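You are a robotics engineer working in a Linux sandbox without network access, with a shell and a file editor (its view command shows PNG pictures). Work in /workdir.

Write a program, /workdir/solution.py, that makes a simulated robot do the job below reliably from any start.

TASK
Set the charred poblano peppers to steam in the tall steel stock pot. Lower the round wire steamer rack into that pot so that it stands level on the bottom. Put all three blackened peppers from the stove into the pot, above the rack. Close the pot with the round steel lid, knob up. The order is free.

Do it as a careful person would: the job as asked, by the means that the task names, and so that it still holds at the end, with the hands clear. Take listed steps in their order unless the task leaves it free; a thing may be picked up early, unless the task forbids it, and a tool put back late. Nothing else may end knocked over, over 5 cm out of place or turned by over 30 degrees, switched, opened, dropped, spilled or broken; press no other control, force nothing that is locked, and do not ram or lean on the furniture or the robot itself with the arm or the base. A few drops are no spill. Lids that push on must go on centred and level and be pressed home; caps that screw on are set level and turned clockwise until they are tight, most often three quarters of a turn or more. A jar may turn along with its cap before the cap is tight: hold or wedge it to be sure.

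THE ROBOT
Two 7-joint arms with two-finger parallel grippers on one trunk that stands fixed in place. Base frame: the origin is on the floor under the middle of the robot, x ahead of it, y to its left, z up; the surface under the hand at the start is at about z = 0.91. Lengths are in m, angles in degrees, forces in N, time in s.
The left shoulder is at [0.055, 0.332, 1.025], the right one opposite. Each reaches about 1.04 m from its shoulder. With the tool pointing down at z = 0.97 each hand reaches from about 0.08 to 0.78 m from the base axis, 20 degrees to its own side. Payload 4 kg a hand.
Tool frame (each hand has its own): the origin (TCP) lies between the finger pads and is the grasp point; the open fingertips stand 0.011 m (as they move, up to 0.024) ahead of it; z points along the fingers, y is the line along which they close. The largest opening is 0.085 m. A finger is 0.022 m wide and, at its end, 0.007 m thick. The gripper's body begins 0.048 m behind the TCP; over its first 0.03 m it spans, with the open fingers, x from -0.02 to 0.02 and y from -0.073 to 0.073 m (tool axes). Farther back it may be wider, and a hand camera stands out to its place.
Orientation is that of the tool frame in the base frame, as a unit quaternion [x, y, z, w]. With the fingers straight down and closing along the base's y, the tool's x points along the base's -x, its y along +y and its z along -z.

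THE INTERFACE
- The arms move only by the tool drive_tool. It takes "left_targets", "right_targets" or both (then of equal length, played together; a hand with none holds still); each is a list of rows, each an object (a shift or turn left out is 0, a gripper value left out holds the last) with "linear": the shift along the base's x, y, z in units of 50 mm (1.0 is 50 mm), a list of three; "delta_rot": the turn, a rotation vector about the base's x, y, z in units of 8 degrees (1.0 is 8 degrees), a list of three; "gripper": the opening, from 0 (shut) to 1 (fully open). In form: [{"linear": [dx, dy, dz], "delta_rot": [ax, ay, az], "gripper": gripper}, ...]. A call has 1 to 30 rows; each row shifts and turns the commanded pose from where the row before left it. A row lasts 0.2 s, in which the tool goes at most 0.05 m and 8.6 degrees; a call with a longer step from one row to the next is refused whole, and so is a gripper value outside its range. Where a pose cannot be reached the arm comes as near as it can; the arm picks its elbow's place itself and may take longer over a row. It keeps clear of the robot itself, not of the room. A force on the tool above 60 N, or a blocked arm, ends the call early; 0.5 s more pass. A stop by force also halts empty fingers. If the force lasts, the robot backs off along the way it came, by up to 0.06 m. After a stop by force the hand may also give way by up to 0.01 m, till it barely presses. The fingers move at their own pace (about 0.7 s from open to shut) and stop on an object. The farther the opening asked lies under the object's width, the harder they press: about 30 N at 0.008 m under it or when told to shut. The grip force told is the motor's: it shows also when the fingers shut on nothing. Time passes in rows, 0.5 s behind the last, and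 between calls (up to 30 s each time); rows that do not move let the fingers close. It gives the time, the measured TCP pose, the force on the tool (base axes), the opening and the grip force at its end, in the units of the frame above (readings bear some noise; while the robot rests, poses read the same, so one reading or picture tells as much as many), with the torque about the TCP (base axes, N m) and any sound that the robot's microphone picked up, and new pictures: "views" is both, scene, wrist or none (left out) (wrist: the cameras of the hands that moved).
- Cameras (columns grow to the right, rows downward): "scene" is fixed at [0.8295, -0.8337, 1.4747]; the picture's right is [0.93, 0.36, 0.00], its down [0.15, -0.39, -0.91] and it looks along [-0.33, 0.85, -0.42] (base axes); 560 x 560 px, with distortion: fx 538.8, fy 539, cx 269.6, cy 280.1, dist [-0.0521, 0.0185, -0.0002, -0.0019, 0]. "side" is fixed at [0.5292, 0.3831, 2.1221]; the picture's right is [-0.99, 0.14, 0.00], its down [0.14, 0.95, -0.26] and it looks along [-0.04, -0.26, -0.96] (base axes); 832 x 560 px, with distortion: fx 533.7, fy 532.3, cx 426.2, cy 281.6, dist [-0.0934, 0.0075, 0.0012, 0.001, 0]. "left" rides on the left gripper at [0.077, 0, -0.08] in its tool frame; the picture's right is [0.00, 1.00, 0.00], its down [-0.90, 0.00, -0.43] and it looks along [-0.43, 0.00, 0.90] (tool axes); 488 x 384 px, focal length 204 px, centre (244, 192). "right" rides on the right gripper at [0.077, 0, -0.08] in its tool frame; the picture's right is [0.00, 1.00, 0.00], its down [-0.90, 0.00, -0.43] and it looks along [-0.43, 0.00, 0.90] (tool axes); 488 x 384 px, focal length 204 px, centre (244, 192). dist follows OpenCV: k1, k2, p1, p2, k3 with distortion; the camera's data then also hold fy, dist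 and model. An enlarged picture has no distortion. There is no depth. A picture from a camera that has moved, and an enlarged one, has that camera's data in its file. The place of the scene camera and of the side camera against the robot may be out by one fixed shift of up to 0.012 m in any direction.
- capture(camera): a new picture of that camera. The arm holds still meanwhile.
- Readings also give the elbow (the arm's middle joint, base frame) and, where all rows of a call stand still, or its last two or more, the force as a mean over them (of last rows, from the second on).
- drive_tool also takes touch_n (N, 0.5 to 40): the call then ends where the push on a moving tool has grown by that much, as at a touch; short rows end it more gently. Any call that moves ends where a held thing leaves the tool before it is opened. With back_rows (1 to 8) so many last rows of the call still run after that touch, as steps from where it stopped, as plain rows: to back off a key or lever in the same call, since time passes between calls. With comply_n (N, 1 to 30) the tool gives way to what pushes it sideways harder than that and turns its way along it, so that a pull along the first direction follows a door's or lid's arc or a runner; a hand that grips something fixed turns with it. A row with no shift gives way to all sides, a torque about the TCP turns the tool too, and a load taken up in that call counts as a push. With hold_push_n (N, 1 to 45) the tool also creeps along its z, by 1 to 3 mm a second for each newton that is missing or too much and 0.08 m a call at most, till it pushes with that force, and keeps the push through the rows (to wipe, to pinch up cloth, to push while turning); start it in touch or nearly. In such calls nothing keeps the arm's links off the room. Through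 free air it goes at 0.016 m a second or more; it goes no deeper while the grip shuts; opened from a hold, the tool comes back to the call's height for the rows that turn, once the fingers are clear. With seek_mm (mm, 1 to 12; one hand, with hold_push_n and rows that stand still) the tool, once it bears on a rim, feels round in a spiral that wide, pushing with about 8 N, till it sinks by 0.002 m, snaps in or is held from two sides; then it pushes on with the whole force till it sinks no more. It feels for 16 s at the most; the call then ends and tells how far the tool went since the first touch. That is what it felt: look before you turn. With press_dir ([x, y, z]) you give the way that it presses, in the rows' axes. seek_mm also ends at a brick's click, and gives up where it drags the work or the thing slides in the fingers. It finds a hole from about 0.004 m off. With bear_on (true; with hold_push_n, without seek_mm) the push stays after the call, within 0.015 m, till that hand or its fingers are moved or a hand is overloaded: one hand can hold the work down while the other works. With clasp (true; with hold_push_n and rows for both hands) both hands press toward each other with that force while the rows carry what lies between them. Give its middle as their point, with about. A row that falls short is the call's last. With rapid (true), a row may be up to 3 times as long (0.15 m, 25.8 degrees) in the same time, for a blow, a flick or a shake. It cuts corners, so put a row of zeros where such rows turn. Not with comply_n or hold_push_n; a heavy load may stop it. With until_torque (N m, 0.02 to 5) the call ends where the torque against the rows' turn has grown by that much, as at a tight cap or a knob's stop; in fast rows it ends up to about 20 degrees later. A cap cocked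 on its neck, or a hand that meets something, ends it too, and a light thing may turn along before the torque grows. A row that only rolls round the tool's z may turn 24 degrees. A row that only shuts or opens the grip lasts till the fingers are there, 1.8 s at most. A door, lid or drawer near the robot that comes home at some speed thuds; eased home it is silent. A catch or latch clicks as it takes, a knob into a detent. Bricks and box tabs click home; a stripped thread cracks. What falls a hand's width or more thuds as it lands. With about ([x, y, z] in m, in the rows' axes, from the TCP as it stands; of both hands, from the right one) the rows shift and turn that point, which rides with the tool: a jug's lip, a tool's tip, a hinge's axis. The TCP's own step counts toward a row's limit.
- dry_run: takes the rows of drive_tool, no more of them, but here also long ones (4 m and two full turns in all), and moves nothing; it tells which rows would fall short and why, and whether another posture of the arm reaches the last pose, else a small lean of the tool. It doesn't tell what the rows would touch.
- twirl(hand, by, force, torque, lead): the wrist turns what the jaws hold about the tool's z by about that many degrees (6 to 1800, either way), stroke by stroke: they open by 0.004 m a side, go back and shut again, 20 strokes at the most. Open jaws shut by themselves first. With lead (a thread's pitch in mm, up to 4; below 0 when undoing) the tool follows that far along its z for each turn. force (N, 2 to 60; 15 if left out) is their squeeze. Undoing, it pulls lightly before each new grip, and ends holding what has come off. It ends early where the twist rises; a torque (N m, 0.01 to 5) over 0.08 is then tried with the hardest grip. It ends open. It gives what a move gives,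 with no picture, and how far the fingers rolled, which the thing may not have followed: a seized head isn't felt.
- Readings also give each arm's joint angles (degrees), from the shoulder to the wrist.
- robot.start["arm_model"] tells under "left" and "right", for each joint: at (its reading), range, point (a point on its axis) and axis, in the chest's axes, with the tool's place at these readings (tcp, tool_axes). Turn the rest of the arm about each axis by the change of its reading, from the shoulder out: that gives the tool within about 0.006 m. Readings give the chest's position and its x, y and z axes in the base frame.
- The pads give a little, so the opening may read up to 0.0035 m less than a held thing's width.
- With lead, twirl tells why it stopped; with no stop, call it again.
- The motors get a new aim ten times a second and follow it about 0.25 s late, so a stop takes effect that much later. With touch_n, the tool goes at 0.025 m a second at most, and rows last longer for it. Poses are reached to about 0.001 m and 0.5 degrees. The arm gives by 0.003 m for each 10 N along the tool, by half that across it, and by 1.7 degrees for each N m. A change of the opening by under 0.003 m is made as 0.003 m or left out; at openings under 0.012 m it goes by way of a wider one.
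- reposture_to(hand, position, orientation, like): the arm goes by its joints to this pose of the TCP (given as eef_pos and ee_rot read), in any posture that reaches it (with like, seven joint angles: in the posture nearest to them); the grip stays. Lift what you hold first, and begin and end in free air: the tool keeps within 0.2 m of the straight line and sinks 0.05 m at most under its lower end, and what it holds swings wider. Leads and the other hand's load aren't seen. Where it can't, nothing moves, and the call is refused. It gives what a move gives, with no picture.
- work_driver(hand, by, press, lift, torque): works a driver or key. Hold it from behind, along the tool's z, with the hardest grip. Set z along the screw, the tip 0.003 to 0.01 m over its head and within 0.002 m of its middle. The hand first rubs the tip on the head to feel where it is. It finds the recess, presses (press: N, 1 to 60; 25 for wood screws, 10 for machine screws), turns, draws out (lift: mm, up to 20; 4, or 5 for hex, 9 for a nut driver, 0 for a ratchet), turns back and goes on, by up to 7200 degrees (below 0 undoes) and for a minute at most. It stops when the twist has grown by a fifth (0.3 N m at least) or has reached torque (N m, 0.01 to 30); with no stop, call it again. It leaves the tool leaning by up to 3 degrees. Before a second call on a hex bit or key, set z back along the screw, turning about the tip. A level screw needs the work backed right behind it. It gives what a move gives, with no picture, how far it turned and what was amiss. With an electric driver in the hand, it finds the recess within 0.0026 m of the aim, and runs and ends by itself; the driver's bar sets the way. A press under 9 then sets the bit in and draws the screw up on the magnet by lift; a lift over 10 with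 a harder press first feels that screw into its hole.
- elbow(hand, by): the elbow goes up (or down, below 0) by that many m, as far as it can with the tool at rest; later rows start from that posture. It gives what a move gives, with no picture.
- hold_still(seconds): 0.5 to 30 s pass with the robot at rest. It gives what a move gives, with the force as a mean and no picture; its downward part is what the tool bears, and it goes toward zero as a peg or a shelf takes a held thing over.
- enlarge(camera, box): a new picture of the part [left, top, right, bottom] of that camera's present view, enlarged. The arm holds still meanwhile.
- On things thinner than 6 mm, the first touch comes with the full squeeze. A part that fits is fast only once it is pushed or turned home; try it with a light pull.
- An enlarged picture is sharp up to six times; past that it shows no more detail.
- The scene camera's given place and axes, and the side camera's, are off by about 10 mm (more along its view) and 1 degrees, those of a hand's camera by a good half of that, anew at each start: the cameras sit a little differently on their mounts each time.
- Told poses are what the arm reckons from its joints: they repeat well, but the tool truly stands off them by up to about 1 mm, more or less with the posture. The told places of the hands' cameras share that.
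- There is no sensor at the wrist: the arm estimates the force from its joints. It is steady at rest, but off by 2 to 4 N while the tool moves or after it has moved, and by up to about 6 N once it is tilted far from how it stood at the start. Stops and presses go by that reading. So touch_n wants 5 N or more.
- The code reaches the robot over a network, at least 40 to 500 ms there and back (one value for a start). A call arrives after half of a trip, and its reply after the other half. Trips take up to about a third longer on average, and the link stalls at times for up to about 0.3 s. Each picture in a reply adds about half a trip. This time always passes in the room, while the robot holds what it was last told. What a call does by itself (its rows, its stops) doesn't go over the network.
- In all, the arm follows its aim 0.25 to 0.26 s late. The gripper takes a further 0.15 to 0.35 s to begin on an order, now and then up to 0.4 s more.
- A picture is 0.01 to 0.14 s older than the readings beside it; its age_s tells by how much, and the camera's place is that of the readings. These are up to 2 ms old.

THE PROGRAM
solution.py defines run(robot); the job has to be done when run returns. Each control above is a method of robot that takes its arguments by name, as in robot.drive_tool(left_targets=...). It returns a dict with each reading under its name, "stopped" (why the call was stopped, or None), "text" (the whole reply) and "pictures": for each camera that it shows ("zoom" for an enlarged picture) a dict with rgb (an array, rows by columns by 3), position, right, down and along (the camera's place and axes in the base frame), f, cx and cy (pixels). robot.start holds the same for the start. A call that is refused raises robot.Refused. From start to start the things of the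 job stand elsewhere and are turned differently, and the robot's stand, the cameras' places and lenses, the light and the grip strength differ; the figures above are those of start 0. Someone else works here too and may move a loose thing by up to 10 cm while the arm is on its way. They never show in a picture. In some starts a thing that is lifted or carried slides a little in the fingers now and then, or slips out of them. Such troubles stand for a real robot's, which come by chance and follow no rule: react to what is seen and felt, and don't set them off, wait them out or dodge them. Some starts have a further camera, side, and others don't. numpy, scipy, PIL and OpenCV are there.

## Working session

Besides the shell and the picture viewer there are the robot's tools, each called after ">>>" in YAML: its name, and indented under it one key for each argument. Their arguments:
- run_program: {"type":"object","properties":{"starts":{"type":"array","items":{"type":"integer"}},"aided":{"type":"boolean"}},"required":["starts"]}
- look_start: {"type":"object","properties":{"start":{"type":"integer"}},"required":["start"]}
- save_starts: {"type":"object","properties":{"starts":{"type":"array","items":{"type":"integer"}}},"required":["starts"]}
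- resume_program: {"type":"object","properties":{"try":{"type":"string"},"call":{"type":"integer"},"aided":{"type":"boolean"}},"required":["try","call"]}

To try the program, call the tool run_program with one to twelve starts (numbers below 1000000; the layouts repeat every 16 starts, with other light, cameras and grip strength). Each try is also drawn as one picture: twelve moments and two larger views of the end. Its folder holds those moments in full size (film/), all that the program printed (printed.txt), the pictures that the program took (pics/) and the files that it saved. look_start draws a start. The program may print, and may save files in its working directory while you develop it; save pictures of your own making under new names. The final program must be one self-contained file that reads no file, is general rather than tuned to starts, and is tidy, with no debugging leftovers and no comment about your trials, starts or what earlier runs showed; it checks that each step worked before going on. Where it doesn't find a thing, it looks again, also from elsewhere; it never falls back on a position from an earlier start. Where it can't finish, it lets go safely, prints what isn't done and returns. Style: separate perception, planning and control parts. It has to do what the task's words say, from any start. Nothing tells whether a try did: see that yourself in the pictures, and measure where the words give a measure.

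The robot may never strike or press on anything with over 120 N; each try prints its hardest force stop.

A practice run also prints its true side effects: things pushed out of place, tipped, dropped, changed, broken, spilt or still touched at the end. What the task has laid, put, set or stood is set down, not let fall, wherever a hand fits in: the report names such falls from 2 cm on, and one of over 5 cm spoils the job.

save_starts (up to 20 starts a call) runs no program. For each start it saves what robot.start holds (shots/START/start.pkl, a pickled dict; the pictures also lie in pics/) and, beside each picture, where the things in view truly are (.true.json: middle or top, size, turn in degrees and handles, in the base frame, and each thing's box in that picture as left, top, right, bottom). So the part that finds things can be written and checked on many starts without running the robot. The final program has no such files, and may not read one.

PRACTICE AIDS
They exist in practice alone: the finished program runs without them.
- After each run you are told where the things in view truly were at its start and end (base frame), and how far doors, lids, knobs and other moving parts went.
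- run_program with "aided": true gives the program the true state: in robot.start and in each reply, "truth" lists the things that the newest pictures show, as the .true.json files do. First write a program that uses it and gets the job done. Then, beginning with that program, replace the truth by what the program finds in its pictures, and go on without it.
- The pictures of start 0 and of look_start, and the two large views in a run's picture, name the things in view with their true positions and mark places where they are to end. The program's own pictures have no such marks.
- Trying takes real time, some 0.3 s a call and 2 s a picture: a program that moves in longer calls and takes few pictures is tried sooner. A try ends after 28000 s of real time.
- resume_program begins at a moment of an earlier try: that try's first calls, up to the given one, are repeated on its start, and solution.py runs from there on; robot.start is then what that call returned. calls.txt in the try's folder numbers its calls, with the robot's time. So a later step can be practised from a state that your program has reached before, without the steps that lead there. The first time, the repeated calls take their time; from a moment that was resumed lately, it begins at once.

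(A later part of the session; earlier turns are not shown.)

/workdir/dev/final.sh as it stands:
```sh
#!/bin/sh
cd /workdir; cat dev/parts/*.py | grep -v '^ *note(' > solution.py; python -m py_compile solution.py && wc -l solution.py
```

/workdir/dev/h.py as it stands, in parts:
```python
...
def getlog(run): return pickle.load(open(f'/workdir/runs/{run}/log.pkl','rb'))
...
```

View /workdir/runs/043_start2011/film.png

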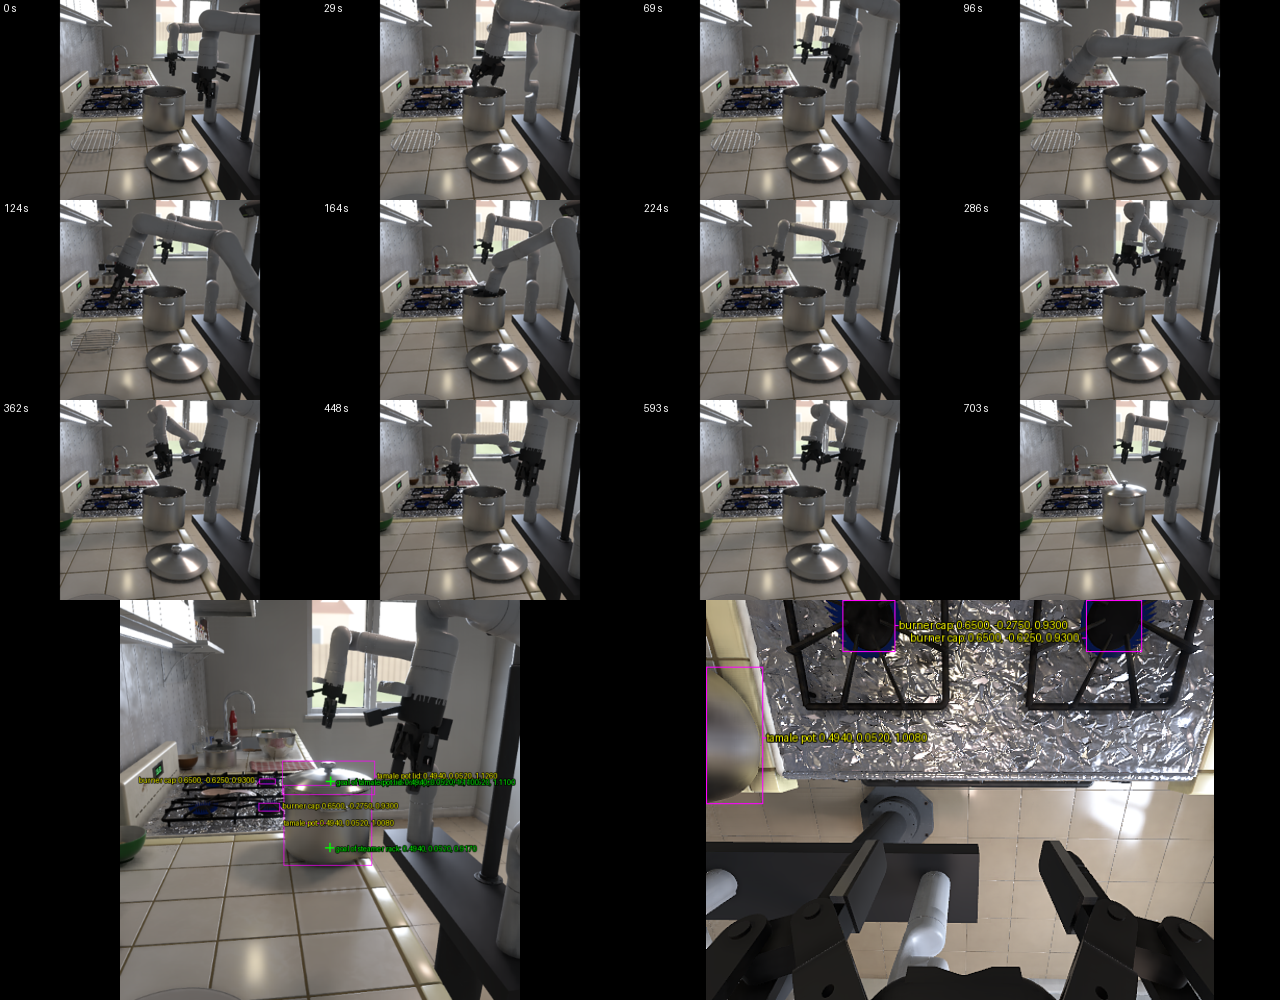

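```bash
cd /workdir/dev; cat rep.py | head -60; python - <<'E'
from rep import *
for run,a,b in (('043_start46',255,273),('043_start2011',240,256)):
    log=getlog(run)
    print(run)
    for e in log:
        if 'n' in e and a<=e['n']<=b:
            r=e['reply']
            if 'right_eef_pos' in r:
                print(e['n'],e['call'],e['stack'][1:4],e['kw'],r['clock'],r['right_eef_pos'],r['right_gripper_width'],r['right_grasp_force'],r['right_force'],r['stopped'], [l for l in r['text'].split('\n') if 'sound' in l or 'hear' in l])
E
```

```text
from h import *
NM={'steamer rack':'rack','tamale pot':'pot','tamale pot lid':'lid'}
def key(t):
    if 'centre' not in t: return None
    if t['name'] in NM: return NM[t['name']]
    if t['name'].startswith('charred'): return {0.045:'A',0.053:'B',0.09:'C'}.get(t['size'][1],str(t['size']))
def fmt(v):
        if 'score' in v: return 'S(%s tilt %.1f yaw %.0f sc %.2f)'%(v['pos'].round(4),np.degrees(np.arccos(min(1,v['axes'][2,2]))),bearing(v['axes'][:,0]),v['score'])
        if 'lean' in v: return 'P(%s %.0f %s)'%(v['pos'].round(4),v['yaw'],v['lean'].round(1))
        if 'bulk' in v: return 'bulk %.0f'%(v['bulk']*1e6)
        if 'mask' in v: return 'pep(%s %s ax %.0f a %.0f)'%(v['centre'].round(3),np.round(v.get('top',v.get('plane')),3),v['axis'],v['mask'].sum()*Relief.CELL**2*1e4)
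        if 'height' in v: return ''
        return ' '.join(k+' '+fmt(x) for k,x in v.items())
    if isinstance(v,list): return ' '.join(fmt(x) for x in v)
    if isinstance(v,(float,np.floating)): return '%.4f'%v
    return str(v)
def report(run,notes=True,lo=0,hi=1e9):
    st={};n=0;print('==',run)
    for e in getlog(run):
        n=e.get('n',n);P=print if lo<=n<=hi else (lambda *a:None)
        if 'note' in e:
            if notes and e['note']!='mount': P('  ',n,e['note'],fmt(e['v']))
            continue
        r=e['reply']
        if r.get('stopped'):
            h='left' if 'left_targets' in e['kw'] else 'right'
            P('  ',n,'STOP',[s for s in e['stack'] if s not in('_drive','move','run')][:2],r['stopped'][:70],np.round(r[h+'_eef_pos'],4),np.round(r[h+'_force'],1))
        if 'out of reach' in r['text']: P('  ',n,'REACH')
        for t in r.get('truth') or []:
            k=key(t)
            if not k: continue
            c=np.array(t['centre']);o=st.get(k)
            if o is not None and (np.linalg.norm(c-o[0])>0.0025 or abs(t['tilt']-o[1])>1.5): P('  ',n,'  truth',k,c,'yaw',t['yaw'],'tilt',t['tilt'])
            if o is None or np.linalg.norm(c-o[0])>0.0025 or abs(t['tilt']-o[1])>1.5: st[k]=(c,t['tilt'])
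def rel(d): r=Relief.__new__(Relief);r.__dict__=d;return r
def notes(log,tag): return [e['v'] for e in log if e.get('note')==tag]
def byn(log,n): return [e for e in log if e.get('n')==n][0]
def mounts(log):
    m=notes(log,'mount');c=[x for x in m if not isinstance(x[1],str)];M={'left':c[0][0],'right':c[-1][0]}
    for x in m:
        if isinstance(x[1],str): M[x[1]]=x[0]
    return M
if __name__=='__main__':
    for r in sys.argv[1:]:
        a=r.split(':');report(a[0],True,*map(int,a[1:]))
def showrel(v,k=2,gs=()):
    r=rel(v[0]);P=[Pepper(relief=r,**p) for p in v[1]];return drawgrasps(r,P,gs,k)
def overlay(V,kind,S,c=(255,0,0)):
    im=gam(V.rgb).copy();im[V.clear<0.5]//=2
    for p in V.project(S.points(kind.outline)).astype(int): cv2.circle(im,tuple(p.tolist()),0,c,-1)
    return im
043_start46
255 drive_tool ['grip', 'squeeze', 'tighten'] {'right_targets': 1} 408.0 [0.668, -0.3502, 0.9685] 0.0741 15.5 [-0.7, 0.6, 3.3] None []
256 drive_tool ['grip', 'squeeze', 'tighten'] {'right_targets': 1} 409.3 [0.6683, -0.35, 0.9687] 0.0733 19.5 [-0.4, 0.7, 1.7] None []
257 drive_tool ['grip', 'squeeze', 'tighten'] {'right_targets': 1} 410.1 [0.6682, -0.35, 0.9687] 0.0733 19.4 [-0.6, 0.9, 1.5] None []
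258 drive_tool ['grip', 'squeeze', 'tighten'] {'right_targets': 1} 411.0 [0.6682, -0.35, 0.9687] 0.0733 18.8 [-0.7, 0.9, 1.5] None []
259 drive_tool ['grip', 'squeeze', 'tighten'] {'right_targets': 1} 411.8 [0.6683, -0.35, 0.9687] 0.0733 19.2 [-0.8, 0.8, 1.4] None []
260 drive_tool ['grip', 'squeeze', 'tighten'] {'right_targets': 1} 413.3 [0.6682, -0.3501, 0.9686] 0.0733 21.4 [-0.8, 0.7, 3.3] None []
261 drive_tool ['move', 'go', 'take_pepper'] {'right_targets': 3, 'touch_n': 12.0} 414.6 [0.6689, -0.3506, 0.9786] 0.0733 21.3 [-2.0, -0.5, -1.8] None []
262 drive_tool ['move', 'go', 'take_pepper'] {'right_targets': 5, 'touch_n': 12.0} 416.2 [0.6688, -0.3495, 1.0028] 0.0733 21.2 [-1.5, -1.1, -0.2] None []
263 drive_tool ['move', 'go', 'take_pepper'] {'right_targets': 30, 'touch_n': 12.0} 422.8 [0.6684, -0.35, 1.1498] 0.0733 20.7 [-1.3, -0.5, -2.0] None []
264 drive_tool ['move', 'go', 'take_pepper'] {'right_targets': 10, 'touch_n': 12.0} 425.4 [0.6686, -0.3502, 1.1989] 0.0733 20.8 [-1.7, -0.9, -0.9] None []
265 drive_tool ['grip', 'squeeze', 'tighten'] {'right_targets': 1} 426.2 [0.6686, -0.3503, 1.1986] 0.0733 21.4 [-1.3, -0.9, -1.1] None []
266 drive_tool ['move', 'go', 'lay_pepper'] {'right_targets': 25} 433.7 [0.5023, 0.0252, 1.199] 0.0718 20.3 [-1.0, -1.5, -1.3] None []
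268 drive_tool ['move', 'go', 'lay_pepper'] {'right_targets': 2} 436.9 [0.5024, 0.025, 1.1989] 0.0718 20.7 [-1.0, -1.4, -1.3] None []
269 drive_tool ['grip', 'squeeze', 'tighten'] {'right_targets': 1} 437.8 [0.5024, 0.0249, 1.1989] 0.0718 21.1 [-1.0, -1.6, -1.3] None []
270 drive_tool ['move', 'lay_pepper', 'put_pepper'] {'right_targets': 30, 'touch_n': 6.0} 444.4 [0.5121, 0.0463, 1.0574] 0.0661 2.0 [-2.6, -0.6, 2.9] stopped in row 30 (right hand): the held thing left the tool; the commanded pose is now the measured one []
271 drive_tool ['move', 'go', 'lay_pepper'] {'right_targets': 10} 447.0 [0.5027, 0.0242, 1.2] 0.0654 0.1 [-2.1, 0.3, 0.8] None []
272 drive_tool ['grip', 'squeeze', 'tighten'] {'right_targets': 1} 447.8 [0.5027, 0.0243, 1.1999] 0.0654 0.1 [-2.1, 0.3, 0.8] None []
273 drive_tool ['grip', 'squeeze', 'tighten'] {'right_targets': 1} 449.0 [0.5025, 0.024, 1.2] 0.0612 0.1 [-1.6, 1.0, 1.3] None []
043_start2011
240 drive_tool ['grip', 'take_pepper', 'put_pepper'] {'right_targets': 1} 430.1 [0.6616, -0.3499, 0.9672] 0.0804 0.0 [-1.8, 0.2, 2.4] None []
241 drive_tool ['grip', 'squeeze', 'tighten'] {'right_targets': 1} 431.6 [0.662, -0.3497, 0.9671] 0.0772 0.1 [-1.9, 0.0, 2.3] None []
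242 drive_tool ['grip', 'squeeze', 'tighten'] {'right_targets': 1} 433.0 [0.662, -0.3498, 0.9673] 0.0748 1.5 [-1.9, -0.1, 2.7] None []
243 drive_tool ['grip', 'squeeze', 'tighten'] {'right_targets': 1} 435.1 [0.6617, -0.3496, 0.9678] 0.0728 5.1 [-2.2, 0.3, 2.6] None []
244 drive_tool ['grip', 'squeeze', 'tighten'] {'right_targets': 1} 436.4 [0.6618, -0.3495, 0.9683] 0.0716 16.3 [-1.7, 0.7, 3.2] None []
245 drive_tool ['grip', 'squeeze', 'tighten'] {'right_targets': 1} 437.8 [0.6618, -0.3498, 0.9683] 0.0712 19.2 [-2.1, 0.5, 4.7] None []
246 drive_tool ['grip', 'squeeze', 'tighten'] {'right_targets': 1} 438.8 [0.6618, -0.3498, 0.9683] 0.0712 18.9 [-2.1, 0.4, 4.7] None []
247 drive_tool ['grip', 'squeeze', 'tighten'] {'right_targets': 1} 440.2 [0.6618, -0.3498, 0.9684] 0.0707 22.4 [-2.1, 0.5, 4.8] None []
248 drive_tool ['move', 'go', 'take_pepper'] {'right_targets': 3, 'touch_n': 12.0} 441.6 [0.6617, -0.3499, 0.9775] 0.0707 22.8 [-2.2, 0.1, 0.1] None []
249 drive_tool ['move', 'go', 'take_pepper'] {'right_targets': 5, 'touch_n': 12.0} 443.3 [0.6615, -0.3502, 1.0021] 0.0707 22.4 [-0.9, -0.3, 0.6] None []
250 drive_tool ['move', 'go', 'take_pepper'] {'right_targets': 30, 'touch_n': 12.0} 446.4 [0.6618, -0.3501, 1.0617] 0.0653 0.1 [-0.5, 0.2, 1.3] stopped in row 13 (right hand): the held thing left the tool; the commanded pose is now the measured one []
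251 drive_tool ['move', 'rise', 'let_go'] {'left_targets': 1} 447.4 [0.6618, -0.3501, 1.0617] 0.0653 0.0 [-0.6, 0.4, 1.4] None []
252 drive_tool ['grip', 'let_go', 'let_go'] {'left_targets': 1} 448.3 [0.6618, -0.3501, 1.0617] 0.0653 0.1 [-0.6, 0.3, 1.6] None []
253 drive_tool ['move', 'let_go', 'let_go'] {'left_targets': 1} 449.2 [0.6618, -0.3501, 1.0617] 0.0653 0.0 [-0.6, 0.3, 1.6] None []
254 drive_tool ['grip', 'release', 'let_go'] {'right_targets': 1} 450.6 [0.6618, -0.3501, 1.0617] 0.0772 0.1 [-0.7, 0.3, 1.6] None []
255 drive_tool ['move', 'release', 'let_go'] {'right_targets': 4} 452.1 [0.6571, -0.3497, 1.096] 0.0772 0.1 [-1.7, 0.3, 2.5] None []
256 drive_tool ['move', 'rise', 'let_go'] {'right_targets': 7} 454.3 [0.657, -0.3499, 1.1998] 0.0772 0.0 [0.0, 0.6, 2.0] None []
```

```bash
cd /workdir; cat > dev/lift.py <<'E'
AIM = 0.0645
def run(robot):
    def show(r): print(r['clock'], r['right_eef_pos'], r['right_gripper_width'], r['right_grasp_force'], r['stopped'])
    show(robot.start)
    if AIM: show(robot.drive_tool(right_targets=[{"gripper": AIM / 0.085}]))
    for n in (2, 5, 30, 10):
        show(robot.drive_tool(right_targets=[{"linear": [0, 0, 0.1]}] * n, touch_n=12))
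    show(robot.hold_still(seconds=20))
E
sed 's/^AIM = .*/AIM = 0/' dev/lift.py > solution.py
```

```text
(no output)
```

>>> resume_program:
  try: "043_start2011"
  call: 247
  aided: true

```text
start 2011: the program ran to its end; ended at 470 s after 5 calls; force stops 0; side effects: charred poblano pepper was let fall 4 cm into its place; picture: runs/044_start2011/film.png
truly, at the start (base frame, m): steamer rack middle [0.83, 0.27, 0.931], turned -90.0 degrees; tamale pot top [0.494, 0.052, 0.917], turned 87.0 degrees; charred poblano pepper middle [0.651, -0.247, 0.968], turned 70.0 degrees; tamale pot middle [0.494, 0.052, 1.008], turned 87.0 degrees; charred poblano pepper middle [0.713, -0.215, 0.964], turned 73.0 degrees; charred poblano pepper middle [0.685, -0.334, 0.972], turned -144.0 degrees; tamale pot lid middle [0.499, 0.411, 0.942], turned -15.0 degrees; left rear burner knob middle [0.414, -0.255, 0.832], turned to 128.0 degrees (shut 0.0, open 170.0); oven dial middle [0.414, -0.45, 0.832], turned to 0.0 degrees (shut 0.0, open 270.0); burner cap middle [0.65, -0.275, 0.93], turned -90.0 degrees; left front burner knob middle [0.414, -0.145, 0.832], turned to 128.0 degrees (shut 0.0, open 170.0); right rear burner knob middle [0.414, -0.645, 0.832], turned to 128.0 degrees (shut 0.0, open 170.0); burner grate middle [0.765, -0.275, 0.93], turned -90.0 degrees; burner cap middle [0.65, -0.625, 0.93], turned -90.0 degrees
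truly, at the end (base frame, m): steamer rack middle [0.494, 0.052, 0.936], turned -33.0 degrees; tamale pot top [0.494, 0.052, 0.917], turned 87.0 degrees; charred poblano pepper middle [0.519, 0.016, 0.973], turned 104.0 degrees; tamale pot middle [0.494, 0.052, 1.008], turned 87.0 degrees; charred poblano pepper middle [0.455, 0.065, 0.974], turned 29.0 degrees; charred poblano pepper middle [0.711, -0.346, 0.986], turned -68.0 degrees; tamale pot lid middle [0.499, 0.411, 0.942], turned -15.0 degrees; burner cap middle [0.65, -0.275, 0.93], turned -90.0 degrees; burner grate middle [0.765, -0.275, 0.93], turned -90.0 degrees; spoon rest middle [0.803, -0.458, 0.924], turned -1.0 degrees; burner cap middle [0.88, -0.275, 0.93], turned -90.0 degrees; burner cap middle [0.65, -0.625, 0.93], turned -90.0 degrees; burner grate middle [0.765, -0.625, 0.93], turned -90.0 degrees; left rear burner knob middle [0.414, -0.255, 0.832], turned to 128.0 degrees (shut 0.0, open 170.0); oven dial middle [0.414, -0.45, 0.832], turned to 0.0 degrees (shut 0.0, open 270.0); burner cap middle [0.88, -0.625, 0.93], turned -90.0 degrees
truly, parts that move: left rear burner knob turns from 0 (shut) to 170 (open) degrees: 128 at the start, 128 to 128 on the way, 128 at the end; oven dial turns from 0 (shut) to 270 (open) degrees: 0 at the start, 0 to 0 on the way, 0 at the end; left front burner knob turns from 0 (shut) to 170 (open) degrees: 128 at the start, 128 to 128 on the way, 128 at the end; right rear burner knob turns from 0 (shut) to 170 (open) degrees: 128 at the start, 128 to 128 on the way, 128 at the end; top drawer slides from 0 (shut) to 475 (open) mm: 0 at the start, 0 to 0 on the way, 0 at the end; dial turns from 0 (shut) to 355 (open) degrees: 0 at the start, 0 to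 0 on the way, 0 at the end; second drawer slides from 0 (shut) to 475 (open) mm: 0 at the start, 0 to 0 on the way, 0 at the end
440.2 [0.6618, -0.3495, 0.9687] 0.0707 22.6 None
441.4 [0.6618, -0.3499, 0.9776] 0.0707 22.2 None
443.1 [0.6618, -0.3501, 1.0023] 0.0707 22.7 None
446.0 [0.6617, -0.3505, 1.0591] 0.0653 0.0 stopped in row 12 (right hand): the held thing left the tool; the commanded pose is now the measured one
448.7 [0.6618, -0.3505, 1.1086] 0.0653 0.2 None
469.4 [0.6618, -0.3505, 1.1088] 0.0653 0.0 None
```

```bash
cd /workdir; sed 's/^AIM = .*/AIM = 0.0635/' dev/lift.py > solution.py
```

```text
(no output)
```

>>> resume_program:
  try: "043_start2011"
  call: 247
  aided: true

```text
start 2011: the program ran to its end; ended at 473 s after 6 calls; force stops 0; side effects: chile is still touched; picture: runs/045_start2011/film.png
truly, at the start (base frame, m): steamer rack middle [0.83, 0.27, 0.931], turned -90.0 degrees; tamale pot top [0.494, 0.052, 0.917], turned 87.0 degrees; charred poblano pepper middle [0.651, -0.247, 0.968], turned 70.0 degrees; tamale pot middle [0.494, 0.052, 1.008], turned 87.0 degrees; charred poblano pepper middle [0.713, -0.215, 0.964], turned 73.0 degrees; charred poblano pepper middle [0.685, -0.334, 0.972], turned -144.0 degrees; tamale pot lid middle [0.499, 0.411, 0.942], turned -15.0 degrees; left rear burner knob middle [0.414, -0.255, 0.832], turned to 128.0 degrees (shut 0.0, open 170.0); oven dial middle [0.414, -0.45, 0.832], turned to 0.0 degrees (shut 0.0, open 270.0); burner cap middle [0.65, -0.275, 0.93], turned -90.0 degrees; left front burner knob middle [0.414, -0.145, 0.832], turned to 128.0 degrees (shut 0.0, open 170.0); right rear burner knob middle [0.414, -0.645, 0.832], turned to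 128.0 degrees (shut 0.0, open 170.0); burner grate middle [0.765, -0.275, 0.93], turned -90.0 degrees; burner cap middle [0.65, -0.625, 0.93], turned -90.0 degrees
truly, at the end (base frame, m): steamer rack middle [0.494, 0.052, 0.936], turned -33.0 degrees; tamale pot top [0.494, 0.052, 0.917], turned 87.0 degrees; charred poblano pepper middle [0.519, 0.016, 0.973], turned 104.0 degrees; tamale pot middle [0.494, 0.052, 1.008], turned 87.0 degrees; charred poblano pepper middle [0.455, 0.065, 0.974], turned 29.0 degrees; charred poblano pepper middle [0.682, -0.333, 1.138], turned -145.0 degrees; tamale pot lid middle [0.499, 0.411, 0.942], turned -15.0 degrees; burner cap middle [0.65, -0.275, 0.93], turned -90.0 degrees; burner grate middle [0.765, -0.275, 0.93], turned -90.0 degrees; spoon rest middle [0.803, -0.458, 0.924], turned -1.0 degrees; burner cap middle [0.88, -0.275, 0.93], turned -90.0 degrees; burner cap middle [0.65, -0.625, 0.93], turned -90.0 degrees; burner grate middle [0.765, -0.625, 0.93], turned -90.0 degrees; left rear burner knob middle [0.414, -0.255, 0.832], turned to 128.0 degrees (shut 0.0, open 170.0); oven dial middle [0.414, -0.45, 0.832], turned to 0.0 degrees (shut 0.0, open 270.0); burner cap middle [0.88, -0.625, 0.93], turned -90.0 degrees
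truly, parts that move: left rear burner knob turns from 0 (shut) to 170 (open) degrees: 128 at the start, 128 to 128 on the way, 128 at the end; oven dial turns from 0 (shut) to 270 (open) degrees: 0 at the start, 0 to 0 on the way, 0 at the end; left front burner knob turns from 0 (shut) to 170 (open) degrees: 128 at the start, 128 to 128 on the way, 128 at the end; right rear burner knob turns from 0 (shut) to 170 (open) degrees: 128 at the start, 128 to 128 on the way, 128 at the end
440.2 [0.6618, -0.3495, 0.9687] 0.0707 22.6 None
441.7 [0.6619, -0.3495, 0.9691] 0.07 36.1 None
443.3 [0.6615, -0.3498, 0.9768] 0.0704 26.3 None
445.0 [0.6615, -0.35, 1.0029] 0.0704 26.3 None
451.1 [0.6603, -0.3502, 1.1313] 0.0704 26.3 None
452.3 [0.659, -0.3502, 1.1354] 0.0704 26.2 None
473.0 [0.6589, -0.3503, 1.1354] 0.07 25.3 None
```

```bash
cd /workdir; cat > solution.py <<'E'
def run(robot):
    def s(r): return '%.2f %.1f:%.0f' % (r['clock'] - t0, r['right_gripper_width'] * 1000, r['right_grasp_force'])
    r = robot.dry_run(right_targets=[{"linear": [0, 0, 0.01]}])
    print(list(r.keys()), r['text'][:300])
    sign = 1
    for aim in (78, 74.5, 71, 67.5, 66.5, 65.5, 64.5, 78, 72.5, 69, 65.5, 78, 65, 78, 63.5):
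        t0 = robot.hold_still(seconds=0.5)['clock']
        sign = -sign
        out = [s(robot.drive_tool(right_targets=[{"gripper": aim / 85, "linear": [0.004 * sign, 0, 0]}]))]
        for k in range(5):
            r = robot.dry_run(right_targets=[{"linear": [0, 0, 0.01]}])
            if 'right_grasp_force' not in r: r = robot.hold_still(seconds=0.5)
            out.append(s(r))
        print(aim, ' | '.join(out))
E
```

```text
(no output)
```

>>> resume_program:
  try: "043_start2011"
  call: 247
  aided: true

```text
start 2011: the program ran to its end; ended at 592 s after 181 calls; force stops 0; side effects: chile is still touched; picture: runs/046_start2011/film.png
truly, at the start (base frame, m): steamer rack middle [0.83, 0.27, 0.931], turned -90.0 degrees; tamale pot top [0.494, 0.052, 0.917], turned 87.0 degrees; charred poblano pepper middle [0.651, -0.247, 0.968], turned 70.0 degrees; tamale pot middle [0.494, 0.052, 1.008], turned 87.0 degrees; charred poblano pepper middle [0.713, -0.215, 0.964], turned 73.0 degrees; charred poblano pepper middle [0.685, -0.334, 0.972], turned -144.0 degrees; tamale pot lid middle [0.499, 0.411, 0.942], turned -15.0 degrees; left rear burner knob middle [0.414, -0.255, 0.832], turned to 128.0 degrees (shut 0.0, open 170.0); oven dial middle [0.414, -0.45, 0.832], turned to 0.0 degrees (shut 0.0, open 270.0); burner cap middle [0.65, -0.275, 0.93], turned -90.0 degrees; left front burner knob middle [0.414, -0.145, 0.832], turned to 128.0 degrees (shut 0.0, open 170.0); right rear burner knob middle [0.414, -0.645, 0.832], turned to 128.0 degrees (shut 0.0, open 170.0); burner grate middle [0.765, -0.275, 0.93], turned -90.0 degrees; burner cap middle [0.65, -0.625, 0.93], turned -90.0 degrees
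truly, at the end (base frame, m): steamer rack middle [0.494, 0.052, 0.936], turned -33.0 degrees; tamale pot top [0.494, 0.052, 0.917], turned 87.0 degrees; charred poblano pepper middle [0.519, 0.016, 0.973], turned 104.0 degrees; tamale pot middle [0.494, 0.052, 1.008], turned 87.0 degrees; charred poblano pepper middle [0.455, 0.065, 0.974], turned 29.0 degrees; charred poblano pepper middle [0.685, -0.332, 0.972], turned -144.0 degrees; tamale pot lid middle [0.499, 0.411, 0.942], turned -15.0 degrees; burner cap middle [0.65, -0.275, 0.93], turned -90.0 degrees; burner grate middle [0.765, -0.275, 0.93], turned -90.0 degrees; spoon rest middle [0.803, -0.458, 0.924], turned -1.0 degrees; burner cap middle [0.88, -0.275, 0.93], turned -90.0 degrees; burner cap middle [0.65, -0.625, 0.93], turned -90.0 degrees; burner grate middle [0.765, -0.625, 0.93], turned -90.0 degrees; left rear burner knob middle [0.414, -0.255, 0.832], turned to 128.0 degrees (shut 0.0, open 170.0); oven dial middle [0.414, -0.45, 0.832], turned to 0.0 degrees (shut 0.0, open 270.0); left front burner knob middle [0.414, -0.145, 0.832], turned to 128.0 degrees (shut 0.0, open 170.0)
truly, parts that move: left rear burner knob turns from 0 (shut) to 170 (open) degrees: 128 at the start, 128 to 128 on the way, 128 at the end; oven dial turns from 0 (shut) to 270 (open) degrees: 0 at the start, 0 to 0 on the way, 0 at the end; left front burner knob turns from 0 (shut) to 170 (open) degrees: 128 at the start, 128 to 128 on the way, 128 at the end; right rear burner knob turns from 0 (shut) to 170 (open) degrees: 128 at the start, 128 to 128 on the way, 128 at the end
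['stopped', 'text', 'every row is in reach', 'truth', 'pictures'] every row is in reach
78 1.30 78.9:0 | 2.80 78.9:0 | 4.20 78.9:0 | 5.70 78.9:0 | 7.20 78.9:0 | 8.70 78.9:0
74.5 1.40 75.1:1 | 2.90 75.1:0 | 4.30 75.1:0 | 5.80 75.1:0 | 7.40 75.1:0 | 8.90 75.1:0
71 1.90 72.8:5 | 3.40 72.8:5 | 4.90 72.8:6 | 6.30 72.8:5 | 7.80 72.8:5 | 9.20 72.8:5
67.5 1.30 71.2:16 | 2.80 71.2:16 | 4.20 71.2:16 | 5.70 71.2:16 | 7.10 71.2:16 | 8.60 71.2:16
66.5 1.40 70.7:18 | 2.90 70.7:18 | 4.30 70.7:19 | 5.80 70.7:19 | 7.20 70.7:18 | 8.70 70.7:18
65.5 1.40 70.4:23 | 2.90 70.4:22 | 4.30 70.4:23 | 5.80 70.4:22 | 7.30 70.4:23 | 8.70 70.4:22
64.5 0.90 70.4:22 | 2.40 70.4:22 | 3.90 70.4:22 | 5.30 70.4:23 | 6.80 70.4:23 | 8.20 70.4:23
78 1.30 78.4:0 | 2.80 78.4:0 | 4.20 78.4:0 | 5.60 78.4:0 | 7.10 78.4:0 | 8.60 78.4:0
72.5 1.30 73.6:3 | 2.80 73.6:3 | 4.20 73.6:3 | 5.70 73.6:3 | 7.20 73.6:3 | 8.60 73.6:4
69 1.90 72.1:11 | 3.40 72.1:11 | 4.80 72.1:10 | 6.30 72.1:11 | 7.80 72.1:10 | 9.20 72.1:10
65.5 1.90 70.4:21 | 3.30 70.4:22 | 4.70 70.4:21 | 6.20 70.4:22 | 7.70 70.4:22 | 9.10 70.4:21
78 1.60 78.4:0 | 3.00 78.4:0 | 4.50 78.4:0 | 6.00 78.4:0 | 7.40 78.4:0 | 8.90 78.4:0
65 2.20 70.4:22 | 3.70 70.4:22 | 5.10 70.4:22 | 6.60 70.4:23 | 8.10 70.4:22 | 9.50 70.4:22
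78 1.30 78.4:0 | 2.80 78.4:0 | 4.20 78.4:0 | 5.70 78.4:0 | 7.10 78.4:0 | 8.60 78.4:0
63.5 2.00 69.5:30 | 3.40 70.0:26 | 4.90 70.0:25 | 6.30 70.0:25 | 7.80 70.0:26 | 9.30 70.0:25
```

```bash
cd /workdir; cat > solution.py <<'E'
AIM = 0
def run(robot):
    def show(r):
        t = [t for t in robot.capture(camera='right')['truth'] if t['name'].startswith('charred') and t['size'][1] > 0.08]
        print(r['clock'], r['right_eef_pos'], r['right_gripper_width'], r['right_grasp_force'], r['stopped'], [(x['centre'], x['yaw'], x['tilt']) for x in t])
    t = [t for t in robot.capture(camera='right')['truth'] if t['name'].startswith('charred')]
    print(t, robot.start['right_ee_rot'])
    show(robot.hold_still(seconds=7))
    for n in (2, 5):
        show(robot.drive_tool(right_targets=[{"linear": [0, 0, 0.1]}] * n, touch_n=12))
    for k in range(4):
        show(robot.hold_still(seconds=3))
    for k in range(6):
        show(robot.drive_tool(right_targets=[{"linear": [0, 0, 0.1]}] * 3, touch_n=12))
E
```

```text
(no output)
```

>>> resume_program:
  try: "043_start2011"
  call: 247
  aided: true

```text
start 2011: the program ran to its end; ended at 479 s after 27 calls; force stops 0; side effects: chile is still touched; picture: runs/047_start2011/film.png
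truly, at the start (base frame, m): steamer rack middle [0.83, 0.27, 0.931], turned -90.0 degrees; tamale pot top [0.494, 0.052, 0.917], turned 87.0 degrees; charred poblano pepper middle [0.651, -0.247, 0.968], turned 70.0 degrees; tamale pot middle [0.494, 0.052, 1.008], turned 87.0 degrees; charred poblano pepper middle [0.713, -0.215, 0.964], turned 73.0 degrees; charred poblano pepper middle [0.685, -0.334, 0.972], turned -144.0 degrees; tamale pot lid middle [0.499, 0.411, 0.942], turned -15.0 degrees; left rear burner knob middle [0.414, -0.255, 0.832], turned to 128.0 degrees (shut 0.0, open 170.0); oven dial middle [0.414, -0.45, 0.832], turned to 0.0 degrees (shut 0.0, open 270.0); burner cap middle [0.65, -0.275, 0.93], turned -90.0 degrees; left front burner knob middle [0.414, -0.145, 0.832], turned to 128.0 degrees (shut 0.0, open 170.0); right rear burner knob middle [0.414, -0.645, 0.832], turned to 128.0 degrees (shut 0.0, open 170.0); burner grate middle [0.765, -0.275, 0.93], turned -90.0 degrees; burner cap middle [0.65, -0.625, 0.93], turned -90.0 degrees
truly, at the end (base frame, m): steamer rack middle [0.494, 0.052, 0.936], turned -33.0 degrees; tamale pot top [0.494, 0.052, 0.917], turned 87.0 degrees; charred poblano pepper middle [0.519, 0.016, 0.973], turned 104.0 degrees; tamale pot middle [0.494, 0.052, 1.008], turned 87.0 degrees; charred poblano pepper middle [0.455, 0.065, 0.974], turned 29.0 degrees; charred poblano pepper middle [0.685, -0.332, 1.095], turned -145.0 degrees; tamale pot lid middle [0.499, 0.411, 0.942], turned -15.0 degrees; burner cap middle [0.65, -0.275, 0.93], turned -90.0 degrees; burner grate middle [0.765, -0.275, 0.93], turned -90.0 degrees; spoon rest middle [0.803, -0.458, 0.924], turned -1.0 degrees; burner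 cap middle [0.88, -0.275, 0.93], turned -90.0 degrees; burner cap middle [0.65, -0.625, 0.93], turned -90.0 degrees; burner grate middle [0.765, -0.625, 0.93], turned -90.0 degrees; left rear burner knob middle [0.414, -0.255, 0.832], turned to 128.0 degrees (shut 0.0, open 170.0); oven dial middle [0.414, -0.45, 0.832], turned to 0.0 degrees (shut 0.0, open 270.0); burner cap middle [0.88, -0.625, 0.93], turned -90.0 degrees
truly, parts that move: left rear burner knob turns from 0 (shut) to 170 (open) degrees: 128 at the start, 128 to 128 on the way, 128 at the end; oven dial turns from 0 (shut) to 270 (open) degrees: 0 at the start, 0 to 0 on the way, 0 at the end; left front burner knob turns from 0 (shut) to 170 (open) degrees: 128 at the start, 128 to 128 on the way, 128 at the end; right rear burner knob turns from 0 (shut) to 170 (open) degrees: 128 at the start, 128 to 128 on the way, 128 at the end
[{'name': 'charred poblano pepper', 'centre': [0.519, 0.016, 0.973], 'size': [0.118, 0.045, 0.037], 'yaw': 104.0, 'tilt': 0, 'foot_top_z': [0.955, 0.992]}, {'name': 'charred poblano pepper', 'centre': [0.455, 0.065, 0.974], 'size': [0.12, 0.053, 0.038], 'yaw': 29.0, 'tilt': 1, 'foot_top_z': [0.954, 0.993]}, {'name': 'charred poblano pepper', 'centre': [0.685, -0.332, 0.972], 'size': [0.159, 0.09, 0.043], 'yaw': -145.0, 'tilt': 0, 'foot_top_z': [0.95, 0.994]}] [0.947, 0.321, -0.001, 0.0]
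448.3 [0.6618, -0.3495, 0.9687] 0.0707 22.4 None [([0.685, -0.333, 0.972], -145.0, 0)]
449.8 [0.6612, -0.35, 0.9769] 0.0707 22.7 None [([0.684, -0.333, 0.98], -145.0, 0)]
451.9 [0.6618, -0.3502, 1.0025] 0.0707 22.6 None [([0.685, -0.333, 1.005], -145.0, 0)]
455.9 [0.6618, -0.3502, 1.0027] 0.0707 22.5 None [([0.685, -0.333, 1.006], -145.0, 0)]
460.0 [0.6618, -0.3502, 1.0027] 0.0707 21.9 None [([0.685, -0.333, 1.005], -145.0, 0)]
464.1 [0.6618, -0.3502, 1.0027] 0.0707 22.2 None [([0.685, -0.333, 1.005], -145.0, 1)]
468.2 [0.6618, -0.3502, 1.0027] 0.0707 22.4 None [([0.685, -0.333, 1.005], -145.0, 1)]
469.9 [0.6619, -0.3501, 1.018] 0.0707 22.8 None [([0.685, -0.333, 1.021], -145.0, 1)]
471.6 [0.6615, -0.3504, 1.0319] 0.0707 22.5 None [([0.685, -0.333, 1.035], -145.0, 1)]
473.3 [0.6616, -0.3494, 1.0474] 0.0707 22.4 None [([0.685, -0.333, 1.05], -145.0, 1)]
474.9 [0.6617, -0.3503, 1.0624] 0.0707 22.0 None [([0.685, -0.333, 1.065], -145.0, 1)]
476.6 [0.6612, -0.3504, 1.0768] 0.0707 21.9 None [([0.684, -0.333, 1.079], -145.0, 1)]
478.3 [0.6618, -0.3498, 1.0919] 0.0707 21.8 None [([0.685, -0.332, 1.095], -145.0, 1)]
```

```bash
cd /workdir; sed -e 's/^AIM = .*/AIM = 0/' -e 's/    show(robot.start)/    show(robot.hold_still(seconds=0.8))/' dev/lift.py > solution.py; grep -l "held thing left\|no pepper" runs/0{17,18,19,20,21,22,23,24}*/printed.txt | xargs grep -H "held thing\|no pepper" | cut -c1-150
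```

```text
runs/017_start41/printed.txt:Looking again, as the right arm stopped: stopped in row 3 (right hand): the held thing left the tool; the commanded pose 
runs/017_start49/printed.txt:Looking again, as the right arm stopped: stopped in row 1 (right hand): the held thing left the tool; the commanded pose 
runs/017_start49/printed.txt:Looking again, as the right arm stopped: stopped in row 3 (right hand): the held thing left the tool; the commanded pose 
runs/017_start49/printed.txt:Looking again, as the right arm stopped: stopped in row 1 (right hand): the held thing left the tool; the commanded pose 
runs/018_start53/printed.txt:Looking again, as the left arm stopped: stopped in row 8 (left hand): the held thing left the tool; the commanded pose is
runs/018_start53/printed.txt:Looking again, as the left arm stopped: stopped in row 5 (left hand): the held thing left the tool; the commanded pose is
runs/018_start53/printed.txt:Looking again, as the left arm stopped: stopped in row 6 (left hand): the held thing left the tool; the commanded pose is
runs/020_start53/printed.txt:Looking again, as the left arm stopped: stopped in row 7 (left hand): the held thing left the tool; the commanded pose is
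runs/023_start2006/printed.txt:Looking again, as the left arm stopped: stopped in row 8 (left hand): the held thing left the tool; the commanded pose 
runs/024_start2011/printed.txt:Looking again, as the left arm stopped: stopped in row 7 (left hand): the held thing left the tool; the commanded pose 
```

>>> resume_program:
  try: "043_start2011"
  call: 247
  aided: true

```text
start 2011: the program ran to its end; ended at 473 s after 6 calls; force stops 0; side effects: chile is still touched; picture: runs/048_start2011/film.png
truly, at the start (base frame, m): steamer rack middle [0.83, 0.27, 0.931], turned -90.0 degrees; tamale pot top [0.494, 0.052, 0.917], turned 87.0 degrees; charred poblano pepper middle [0.651, -0.247, 0.968], turned 70.0 degrees; tamale pot middle [0.494, 0.052, 1.008], turned 87.0 degrees; charred poblano pepper middle [0.713, -0.215, 0.964], turned 73.0 degrees; charred poblano pepper middle [0.685, -0.334, 0.972], turned -144.0 degrees; tamale pot lid middle [0.499, 0.411, 0.942], turned -15.0 degrees; left rear burner knob middle [0.414, -0.255, 0.832], turned to 128.0 degrees (shut 0.0, open 170.0); oven dial middle [0.414, -0.45, 0.832], turned to 0.0 degrees (shut 0.0, open 270.0); burner cap middle [0.65, -0.275, 0.93], turned -90.0 degrees; left front burner knob middle [0.414, -0.145, 0.832], turned to 128.0 degrees (shut 0.0, open 170.0); right rear burner knob middle [0.414, -0.645, 0.832], turned to 128.0 degrees (shut 0.0, open 170.0); burner grate middle [0.765, -0.275, 0.93], turned -90.0 degrees; burner cap middle [0.65, -0.625, 0.93], turned -90.0 degrees
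truly, at the end (base frame, m): steamer rack middle [0.494, 0.052, 0.936], turned -33.0 degrees; tamale pot top [0.494, 0.052, 0.917], turned 87.0 degrees; charred poblano pepper middle [0.519, 0.016, 0.973], turned 104.0 degrees; tamale pot middle [0.494, 0.052, 1.008], turned 87.0 degrees; charred poblano pepper middle [0.455, 0.065, 0.974], turned 29.0 degrees; charred poblano pepper middle [0.682, -0.332, 1.138], turned -145.0 degrees; tamale pot lid middle [0.499, 0.411, 0.942], turned -15.0 degrees; burner cap middle [0.65, -0.275, 0.93], turned -90.0 degrees; burner grate middle [0.765, -0.275, 0.93], turned -90.0 degrees; spoon rest middle [0.803, -0.458, 0.924], turned -1.0 degrees; burner cap middle [0.88, -0.275, 0.93], turned -90.0 degrees; burner cap middle [0.65, -0.625, 0.93], turned -90.0 degrees; burner grate middle [0.765, -0.625, 0.93], turned -90.0 degrees; left rear burner knob middle [0.414, -0.255, 0.832], turned to 128.0 degrees (shut 0.0, open 170.0); oven dial middle [0.414, -0.45, 0.832], turned to 0.0 degrees (shut 0.0, open 270.0); burner cap middle [0.88, -0.625, 0.93], turned -90.0 degrees
truly, parts that move: left rear burner knob turns from 0 (shut) to 170 (open) degrees: 128 at the start, 128 to 128 on the way, 128 at the end; oven dial turns from 0 (shut) to 270 (open) degrees: 0 at the start, 0 to 0 on the way, 0 at the end; left front burner knob turns from 0 (shut) to 170 (open) degrees: 128 at the start, 128 to 128 on the way, 128 at the end; right rear burner knob turns from 0 (shut) to 170 (open) degrees: 128 at the start, 128 to 128 on the way, 128 at the end
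441.8 [0.6618, -0.3495, 0.9687] 0.0707 22.5 None
443.1 [0.6619, -0.3501, 0.977] 0.0707 22.7 None
444.8 [0.6619, -0.3503, 1.0025] 0.0707 22.6 None
450.9 [0.6602, -0.3497, 1.1316] 0.0707 22.2 None
452.1 [0.6592, -0.3495, 1.1348] 0.0707 22.4 None
472.8 [0.6592, -0.3495, 1.1349] 0.0707 22.2 None
```

```bash
cd /workdir; sh dev/final.sh; cp solution.py dev/final_v3.py; diff dev/final_v2.py dev/final_v3.py
```

```text
1322 solution.py
1090c1090
<     PEPPER_GRIP = 25.0              # holds a pepper without crushing it
---
>     PEPPER_GRIP = 21.0              # holds a pepper without crushing it
```

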